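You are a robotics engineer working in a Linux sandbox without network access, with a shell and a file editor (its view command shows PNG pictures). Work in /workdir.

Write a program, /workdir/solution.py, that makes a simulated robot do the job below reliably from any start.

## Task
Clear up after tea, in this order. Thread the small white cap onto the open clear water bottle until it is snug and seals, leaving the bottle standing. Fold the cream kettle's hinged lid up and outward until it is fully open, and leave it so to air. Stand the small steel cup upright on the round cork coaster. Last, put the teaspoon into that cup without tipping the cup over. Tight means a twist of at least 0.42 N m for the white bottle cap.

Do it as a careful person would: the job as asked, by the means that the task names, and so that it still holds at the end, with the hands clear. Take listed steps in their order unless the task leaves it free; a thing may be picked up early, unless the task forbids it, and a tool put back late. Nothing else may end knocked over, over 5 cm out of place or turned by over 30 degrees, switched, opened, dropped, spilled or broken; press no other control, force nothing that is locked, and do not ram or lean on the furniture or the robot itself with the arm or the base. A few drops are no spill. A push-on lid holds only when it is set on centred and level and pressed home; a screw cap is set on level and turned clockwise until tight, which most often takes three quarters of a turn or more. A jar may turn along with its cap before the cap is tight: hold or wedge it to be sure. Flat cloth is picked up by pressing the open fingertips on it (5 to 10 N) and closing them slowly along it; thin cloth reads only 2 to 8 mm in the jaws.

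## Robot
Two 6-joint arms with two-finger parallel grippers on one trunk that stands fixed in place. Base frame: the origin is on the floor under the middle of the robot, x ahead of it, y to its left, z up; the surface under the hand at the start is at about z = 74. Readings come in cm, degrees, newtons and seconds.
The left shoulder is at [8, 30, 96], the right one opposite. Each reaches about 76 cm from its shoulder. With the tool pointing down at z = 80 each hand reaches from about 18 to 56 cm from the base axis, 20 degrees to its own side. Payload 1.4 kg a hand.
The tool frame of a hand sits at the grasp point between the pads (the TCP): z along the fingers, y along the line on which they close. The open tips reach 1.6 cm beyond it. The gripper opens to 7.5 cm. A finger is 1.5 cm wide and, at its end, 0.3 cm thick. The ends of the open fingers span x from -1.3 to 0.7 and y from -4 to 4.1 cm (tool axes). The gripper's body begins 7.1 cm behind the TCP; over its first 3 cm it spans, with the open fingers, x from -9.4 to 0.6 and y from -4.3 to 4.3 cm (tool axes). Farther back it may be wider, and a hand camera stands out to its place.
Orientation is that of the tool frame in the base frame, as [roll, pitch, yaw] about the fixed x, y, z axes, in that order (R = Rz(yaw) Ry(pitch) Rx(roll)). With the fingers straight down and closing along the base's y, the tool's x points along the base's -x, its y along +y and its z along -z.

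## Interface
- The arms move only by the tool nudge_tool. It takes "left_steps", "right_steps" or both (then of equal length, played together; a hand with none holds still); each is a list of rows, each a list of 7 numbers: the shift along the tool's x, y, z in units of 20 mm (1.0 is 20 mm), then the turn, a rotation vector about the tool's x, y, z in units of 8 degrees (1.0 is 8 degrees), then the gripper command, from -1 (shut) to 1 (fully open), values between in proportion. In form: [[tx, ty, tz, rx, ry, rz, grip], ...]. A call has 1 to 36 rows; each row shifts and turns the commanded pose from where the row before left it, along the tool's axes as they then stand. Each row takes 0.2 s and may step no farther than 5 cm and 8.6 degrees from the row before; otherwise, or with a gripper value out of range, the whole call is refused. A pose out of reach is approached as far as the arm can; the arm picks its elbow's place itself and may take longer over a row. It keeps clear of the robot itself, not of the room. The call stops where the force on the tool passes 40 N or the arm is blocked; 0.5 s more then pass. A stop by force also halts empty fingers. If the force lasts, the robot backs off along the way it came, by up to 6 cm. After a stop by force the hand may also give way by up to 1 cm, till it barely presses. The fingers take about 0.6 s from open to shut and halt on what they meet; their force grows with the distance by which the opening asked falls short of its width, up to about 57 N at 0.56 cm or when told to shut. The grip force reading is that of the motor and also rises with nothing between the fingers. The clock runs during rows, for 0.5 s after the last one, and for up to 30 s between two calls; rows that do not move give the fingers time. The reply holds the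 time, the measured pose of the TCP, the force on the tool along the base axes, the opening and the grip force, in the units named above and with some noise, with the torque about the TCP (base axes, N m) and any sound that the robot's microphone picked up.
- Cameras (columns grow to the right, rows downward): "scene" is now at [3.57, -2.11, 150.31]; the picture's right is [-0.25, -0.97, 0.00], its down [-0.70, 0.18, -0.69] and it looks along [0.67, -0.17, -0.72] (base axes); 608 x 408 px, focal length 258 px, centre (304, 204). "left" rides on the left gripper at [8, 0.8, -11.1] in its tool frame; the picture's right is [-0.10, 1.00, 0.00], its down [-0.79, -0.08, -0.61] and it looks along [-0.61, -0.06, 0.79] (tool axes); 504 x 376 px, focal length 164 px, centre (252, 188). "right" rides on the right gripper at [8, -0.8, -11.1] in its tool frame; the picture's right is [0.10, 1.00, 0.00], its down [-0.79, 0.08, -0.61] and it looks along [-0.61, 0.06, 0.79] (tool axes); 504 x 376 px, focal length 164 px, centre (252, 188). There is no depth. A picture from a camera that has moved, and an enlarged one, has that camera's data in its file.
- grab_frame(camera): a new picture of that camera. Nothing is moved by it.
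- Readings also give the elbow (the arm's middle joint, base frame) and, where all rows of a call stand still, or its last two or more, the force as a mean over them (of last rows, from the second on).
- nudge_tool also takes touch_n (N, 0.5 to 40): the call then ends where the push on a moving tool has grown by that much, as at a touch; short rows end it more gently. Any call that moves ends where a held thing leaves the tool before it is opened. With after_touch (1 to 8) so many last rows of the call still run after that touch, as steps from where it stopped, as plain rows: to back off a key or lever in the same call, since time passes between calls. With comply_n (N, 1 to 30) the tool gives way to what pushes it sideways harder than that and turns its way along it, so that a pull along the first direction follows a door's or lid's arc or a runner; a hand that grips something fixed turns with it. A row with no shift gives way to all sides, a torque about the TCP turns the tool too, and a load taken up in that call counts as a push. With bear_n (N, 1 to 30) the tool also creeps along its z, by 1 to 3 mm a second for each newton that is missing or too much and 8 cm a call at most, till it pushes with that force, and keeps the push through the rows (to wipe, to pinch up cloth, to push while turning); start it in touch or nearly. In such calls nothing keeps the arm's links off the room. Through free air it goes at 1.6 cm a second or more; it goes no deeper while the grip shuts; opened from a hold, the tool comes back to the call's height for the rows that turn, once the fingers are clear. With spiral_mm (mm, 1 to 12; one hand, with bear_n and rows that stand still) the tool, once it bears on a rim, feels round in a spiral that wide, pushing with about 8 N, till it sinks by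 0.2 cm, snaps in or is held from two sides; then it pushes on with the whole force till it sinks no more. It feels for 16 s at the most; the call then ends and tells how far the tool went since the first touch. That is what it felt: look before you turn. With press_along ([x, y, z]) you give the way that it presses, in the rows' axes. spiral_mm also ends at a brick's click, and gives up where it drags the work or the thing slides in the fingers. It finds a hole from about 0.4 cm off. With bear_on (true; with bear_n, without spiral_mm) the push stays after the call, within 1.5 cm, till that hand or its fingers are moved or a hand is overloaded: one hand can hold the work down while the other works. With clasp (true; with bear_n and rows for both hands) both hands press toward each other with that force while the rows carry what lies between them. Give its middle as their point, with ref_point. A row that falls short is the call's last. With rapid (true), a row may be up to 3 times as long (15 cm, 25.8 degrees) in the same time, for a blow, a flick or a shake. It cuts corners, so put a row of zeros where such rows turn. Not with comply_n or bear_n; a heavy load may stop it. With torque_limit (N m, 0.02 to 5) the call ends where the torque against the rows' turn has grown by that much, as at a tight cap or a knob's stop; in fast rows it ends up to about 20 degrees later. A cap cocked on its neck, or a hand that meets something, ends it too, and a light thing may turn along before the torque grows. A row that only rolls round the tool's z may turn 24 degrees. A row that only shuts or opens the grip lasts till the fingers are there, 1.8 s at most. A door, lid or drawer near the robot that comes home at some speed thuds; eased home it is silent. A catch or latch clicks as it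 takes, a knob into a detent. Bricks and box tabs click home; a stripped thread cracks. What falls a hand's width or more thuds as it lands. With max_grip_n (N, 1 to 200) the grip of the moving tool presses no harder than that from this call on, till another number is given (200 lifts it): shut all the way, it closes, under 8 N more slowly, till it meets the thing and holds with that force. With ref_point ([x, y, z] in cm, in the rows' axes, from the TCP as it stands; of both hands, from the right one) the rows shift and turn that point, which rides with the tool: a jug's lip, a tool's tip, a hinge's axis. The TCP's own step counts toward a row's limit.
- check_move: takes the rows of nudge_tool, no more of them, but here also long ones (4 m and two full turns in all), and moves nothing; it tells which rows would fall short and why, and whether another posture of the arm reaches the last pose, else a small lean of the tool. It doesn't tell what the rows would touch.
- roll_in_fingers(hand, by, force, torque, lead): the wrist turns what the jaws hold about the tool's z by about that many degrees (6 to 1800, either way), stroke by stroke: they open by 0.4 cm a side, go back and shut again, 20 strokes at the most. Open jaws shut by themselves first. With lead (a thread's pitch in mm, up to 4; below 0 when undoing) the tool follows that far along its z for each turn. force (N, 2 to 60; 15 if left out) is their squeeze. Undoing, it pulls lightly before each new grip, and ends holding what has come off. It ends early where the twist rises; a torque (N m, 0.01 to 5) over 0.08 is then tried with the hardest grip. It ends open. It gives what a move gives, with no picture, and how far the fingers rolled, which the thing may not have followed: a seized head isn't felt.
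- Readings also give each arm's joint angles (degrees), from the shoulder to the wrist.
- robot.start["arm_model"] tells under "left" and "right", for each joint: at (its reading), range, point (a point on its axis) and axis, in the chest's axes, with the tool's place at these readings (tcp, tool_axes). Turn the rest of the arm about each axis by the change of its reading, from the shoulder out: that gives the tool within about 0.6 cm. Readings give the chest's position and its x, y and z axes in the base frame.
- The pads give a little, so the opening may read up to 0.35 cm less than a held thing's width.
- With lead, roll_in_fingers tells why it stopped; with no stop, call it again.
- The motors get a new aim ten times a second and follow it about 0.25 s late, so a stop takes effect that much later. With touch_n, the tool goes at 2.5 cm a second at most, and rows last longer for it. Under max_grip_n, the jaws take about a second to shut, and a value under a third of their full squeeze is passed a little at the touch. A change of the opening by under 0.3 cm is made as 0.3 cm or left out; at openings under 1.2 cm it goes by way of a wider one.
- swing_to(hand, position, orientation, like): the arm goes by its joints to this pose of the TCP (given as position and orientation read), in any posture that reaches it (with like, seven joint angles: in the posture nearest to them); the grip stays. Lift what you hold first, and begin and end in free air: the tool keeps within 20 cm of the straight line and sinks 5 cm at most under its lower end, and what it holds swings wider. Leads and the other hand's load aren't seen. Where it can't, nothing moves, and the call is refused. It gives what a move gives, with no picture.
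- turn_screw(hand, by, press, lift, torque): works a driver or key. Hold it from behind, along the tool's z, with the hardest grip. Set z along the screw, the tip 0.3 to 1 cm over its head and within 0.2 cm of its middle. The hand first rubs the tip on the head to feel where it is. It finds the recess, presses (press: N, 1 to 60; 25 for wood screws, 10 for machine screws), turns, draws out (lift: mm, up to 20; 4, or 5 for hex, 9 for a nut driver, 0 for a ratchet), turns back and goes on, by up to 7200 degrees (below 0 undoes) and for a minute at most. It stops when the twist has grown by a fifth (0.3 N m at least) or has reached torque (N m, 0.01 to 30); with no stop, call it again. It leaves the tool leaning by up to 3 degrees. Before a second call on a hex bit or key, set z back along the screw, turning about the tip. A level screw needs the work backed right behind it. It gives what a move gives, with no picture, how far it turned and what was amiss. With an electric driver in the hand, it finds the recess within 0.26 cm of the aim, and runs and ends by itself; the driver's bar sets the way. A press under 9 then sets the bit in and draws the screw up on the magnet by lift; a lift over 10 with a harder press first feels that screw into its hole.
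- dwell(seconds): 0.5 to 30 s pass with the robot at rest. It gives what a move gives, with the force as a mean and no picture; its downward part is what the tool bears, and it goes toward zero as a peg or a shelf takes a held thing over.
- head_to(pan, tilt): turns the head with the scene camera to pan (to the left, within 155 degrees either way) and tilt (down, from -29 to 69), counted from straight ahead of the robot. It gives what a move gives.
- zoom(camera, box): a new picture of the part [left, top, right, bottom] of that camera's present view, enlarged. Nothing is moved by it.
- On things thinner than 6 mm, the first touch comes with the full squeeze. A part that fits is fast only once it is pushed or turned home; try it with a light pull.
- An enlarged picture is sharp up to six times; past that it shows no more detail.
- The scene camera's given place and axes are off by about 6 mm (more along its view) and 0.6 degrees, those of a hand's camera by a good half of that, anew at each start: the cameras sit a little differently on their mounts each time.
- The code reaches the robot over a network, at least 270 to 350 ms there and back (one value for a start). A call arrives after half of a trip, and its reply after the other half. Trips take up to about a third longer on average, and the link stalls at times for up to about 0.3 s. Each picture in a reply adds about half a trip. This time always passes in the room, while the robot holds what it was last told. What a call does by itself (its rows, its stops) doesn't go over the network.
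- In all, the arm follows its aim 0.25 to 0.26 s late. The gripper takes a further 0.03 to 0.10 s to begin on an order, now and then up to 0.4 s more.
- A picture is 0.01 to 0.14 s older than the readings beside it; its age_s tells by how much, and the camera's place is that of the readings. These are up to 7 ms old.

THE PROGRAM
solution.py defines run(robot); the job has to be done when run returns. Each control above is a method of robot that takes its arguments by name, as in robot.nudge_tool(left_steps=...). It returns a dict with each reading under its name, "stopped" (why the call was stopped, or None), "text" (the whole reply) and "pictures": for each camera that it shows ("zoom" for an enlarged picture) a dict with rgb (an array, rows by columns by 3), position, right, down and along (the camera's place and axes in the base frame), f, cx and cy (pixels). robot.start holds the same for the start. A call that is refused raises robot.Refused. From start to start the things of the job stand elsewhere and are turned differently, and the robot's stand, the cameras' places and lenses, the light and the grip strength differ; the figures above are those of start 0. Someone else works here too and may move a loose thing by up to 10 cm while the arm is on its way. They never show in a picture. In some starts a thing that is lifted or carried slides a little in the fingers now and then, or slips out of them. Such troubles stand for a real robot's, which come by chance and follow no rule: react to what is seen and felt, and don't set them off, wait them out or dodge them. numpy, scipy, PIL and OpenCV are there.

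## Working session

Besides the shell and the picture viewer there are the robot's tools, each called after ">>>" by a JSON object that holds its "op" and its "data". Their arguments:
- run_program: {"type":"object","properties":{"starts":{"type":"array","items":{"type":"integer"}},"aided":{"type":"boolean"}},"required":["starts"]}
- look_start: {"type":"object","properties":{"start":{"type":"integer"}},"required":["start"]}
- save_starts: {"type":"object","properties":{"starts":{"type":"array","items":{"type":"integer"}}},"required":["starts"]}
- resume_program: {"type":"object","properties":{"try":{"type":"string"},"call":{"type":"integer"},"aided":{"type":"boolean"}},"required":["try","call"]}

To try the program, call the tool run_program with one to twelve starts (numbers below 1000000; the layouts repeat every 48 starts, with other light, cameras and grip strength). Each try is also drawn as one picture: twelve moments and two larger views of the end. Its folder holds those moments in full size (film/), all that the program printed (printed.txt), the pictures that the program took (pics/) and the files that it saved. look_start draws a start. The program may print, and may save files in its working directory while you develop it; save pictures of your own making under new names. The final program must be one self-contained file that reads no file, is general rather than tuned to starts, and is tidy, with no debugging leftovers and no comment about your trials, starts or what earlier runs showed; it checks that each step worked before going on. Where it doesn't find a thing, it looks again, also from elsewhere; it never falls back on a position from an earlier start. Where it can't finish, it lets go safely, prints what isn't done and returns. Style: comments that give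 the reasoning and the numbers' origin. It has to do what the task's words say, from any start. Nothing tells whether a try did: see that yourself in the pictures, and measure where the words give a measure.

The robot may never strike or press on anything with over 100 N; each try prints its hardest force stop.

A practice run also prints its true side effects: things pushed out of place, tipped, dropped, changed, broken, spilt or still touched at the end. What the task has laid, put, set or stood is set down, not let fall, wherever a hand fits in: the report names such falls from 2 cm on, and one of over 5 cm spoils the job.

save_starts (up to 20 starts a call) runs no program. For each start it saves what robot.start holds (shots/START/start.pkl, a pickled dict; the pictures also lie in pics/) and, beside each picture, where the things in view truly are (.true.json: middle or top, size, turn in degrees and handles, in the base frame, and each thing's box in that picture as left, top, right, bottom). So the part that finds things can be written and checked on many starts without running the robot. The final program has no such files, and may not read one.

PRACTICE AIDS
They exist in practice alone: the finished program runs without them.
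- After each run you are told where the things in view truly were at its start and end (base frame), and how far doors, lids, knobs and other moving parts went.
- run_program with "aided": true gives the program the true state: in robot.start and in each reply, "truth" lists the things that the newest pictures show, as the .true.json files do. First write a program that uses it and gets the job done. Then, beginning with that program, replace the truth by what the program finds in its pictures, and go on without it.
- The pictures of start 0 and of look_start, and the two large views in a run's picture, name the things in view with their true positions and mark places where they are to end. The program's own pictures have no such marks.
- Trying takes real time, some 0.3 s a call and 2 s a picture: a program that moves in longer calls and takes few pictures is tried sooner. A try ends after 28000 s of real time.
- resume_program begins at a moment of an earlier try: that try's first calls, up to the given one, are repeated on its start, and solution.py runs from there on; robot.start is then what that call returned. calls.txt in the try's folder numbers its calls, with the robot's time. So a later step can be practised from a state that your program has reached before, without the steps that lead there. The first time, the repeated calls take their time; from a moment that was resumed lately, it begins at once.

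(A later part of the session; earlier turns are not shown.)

View /tmp/m704.png

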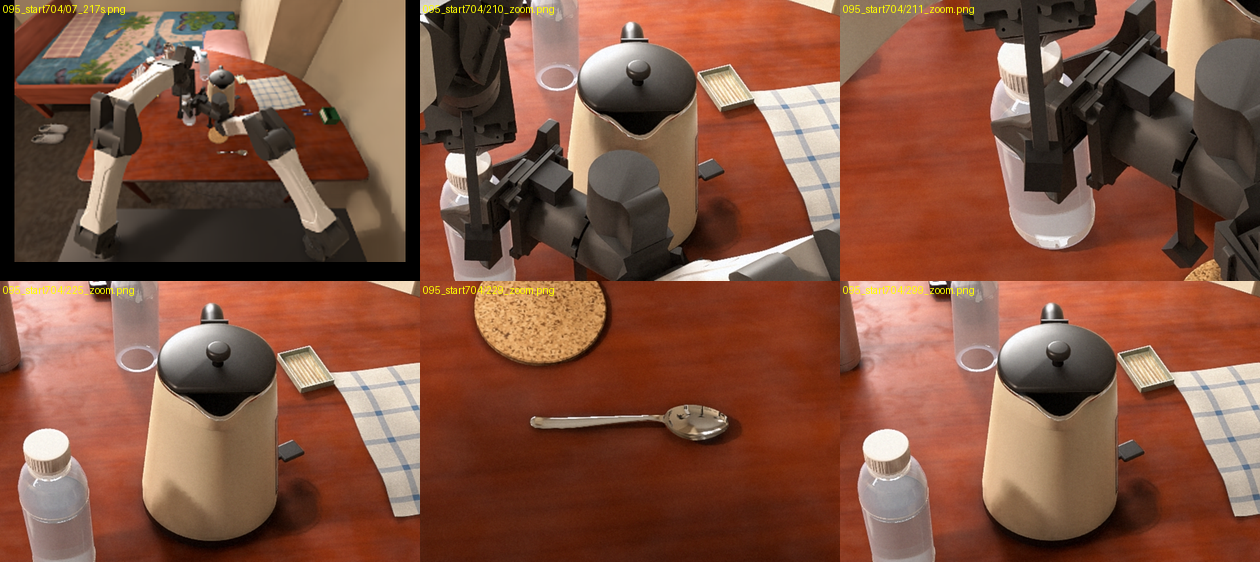

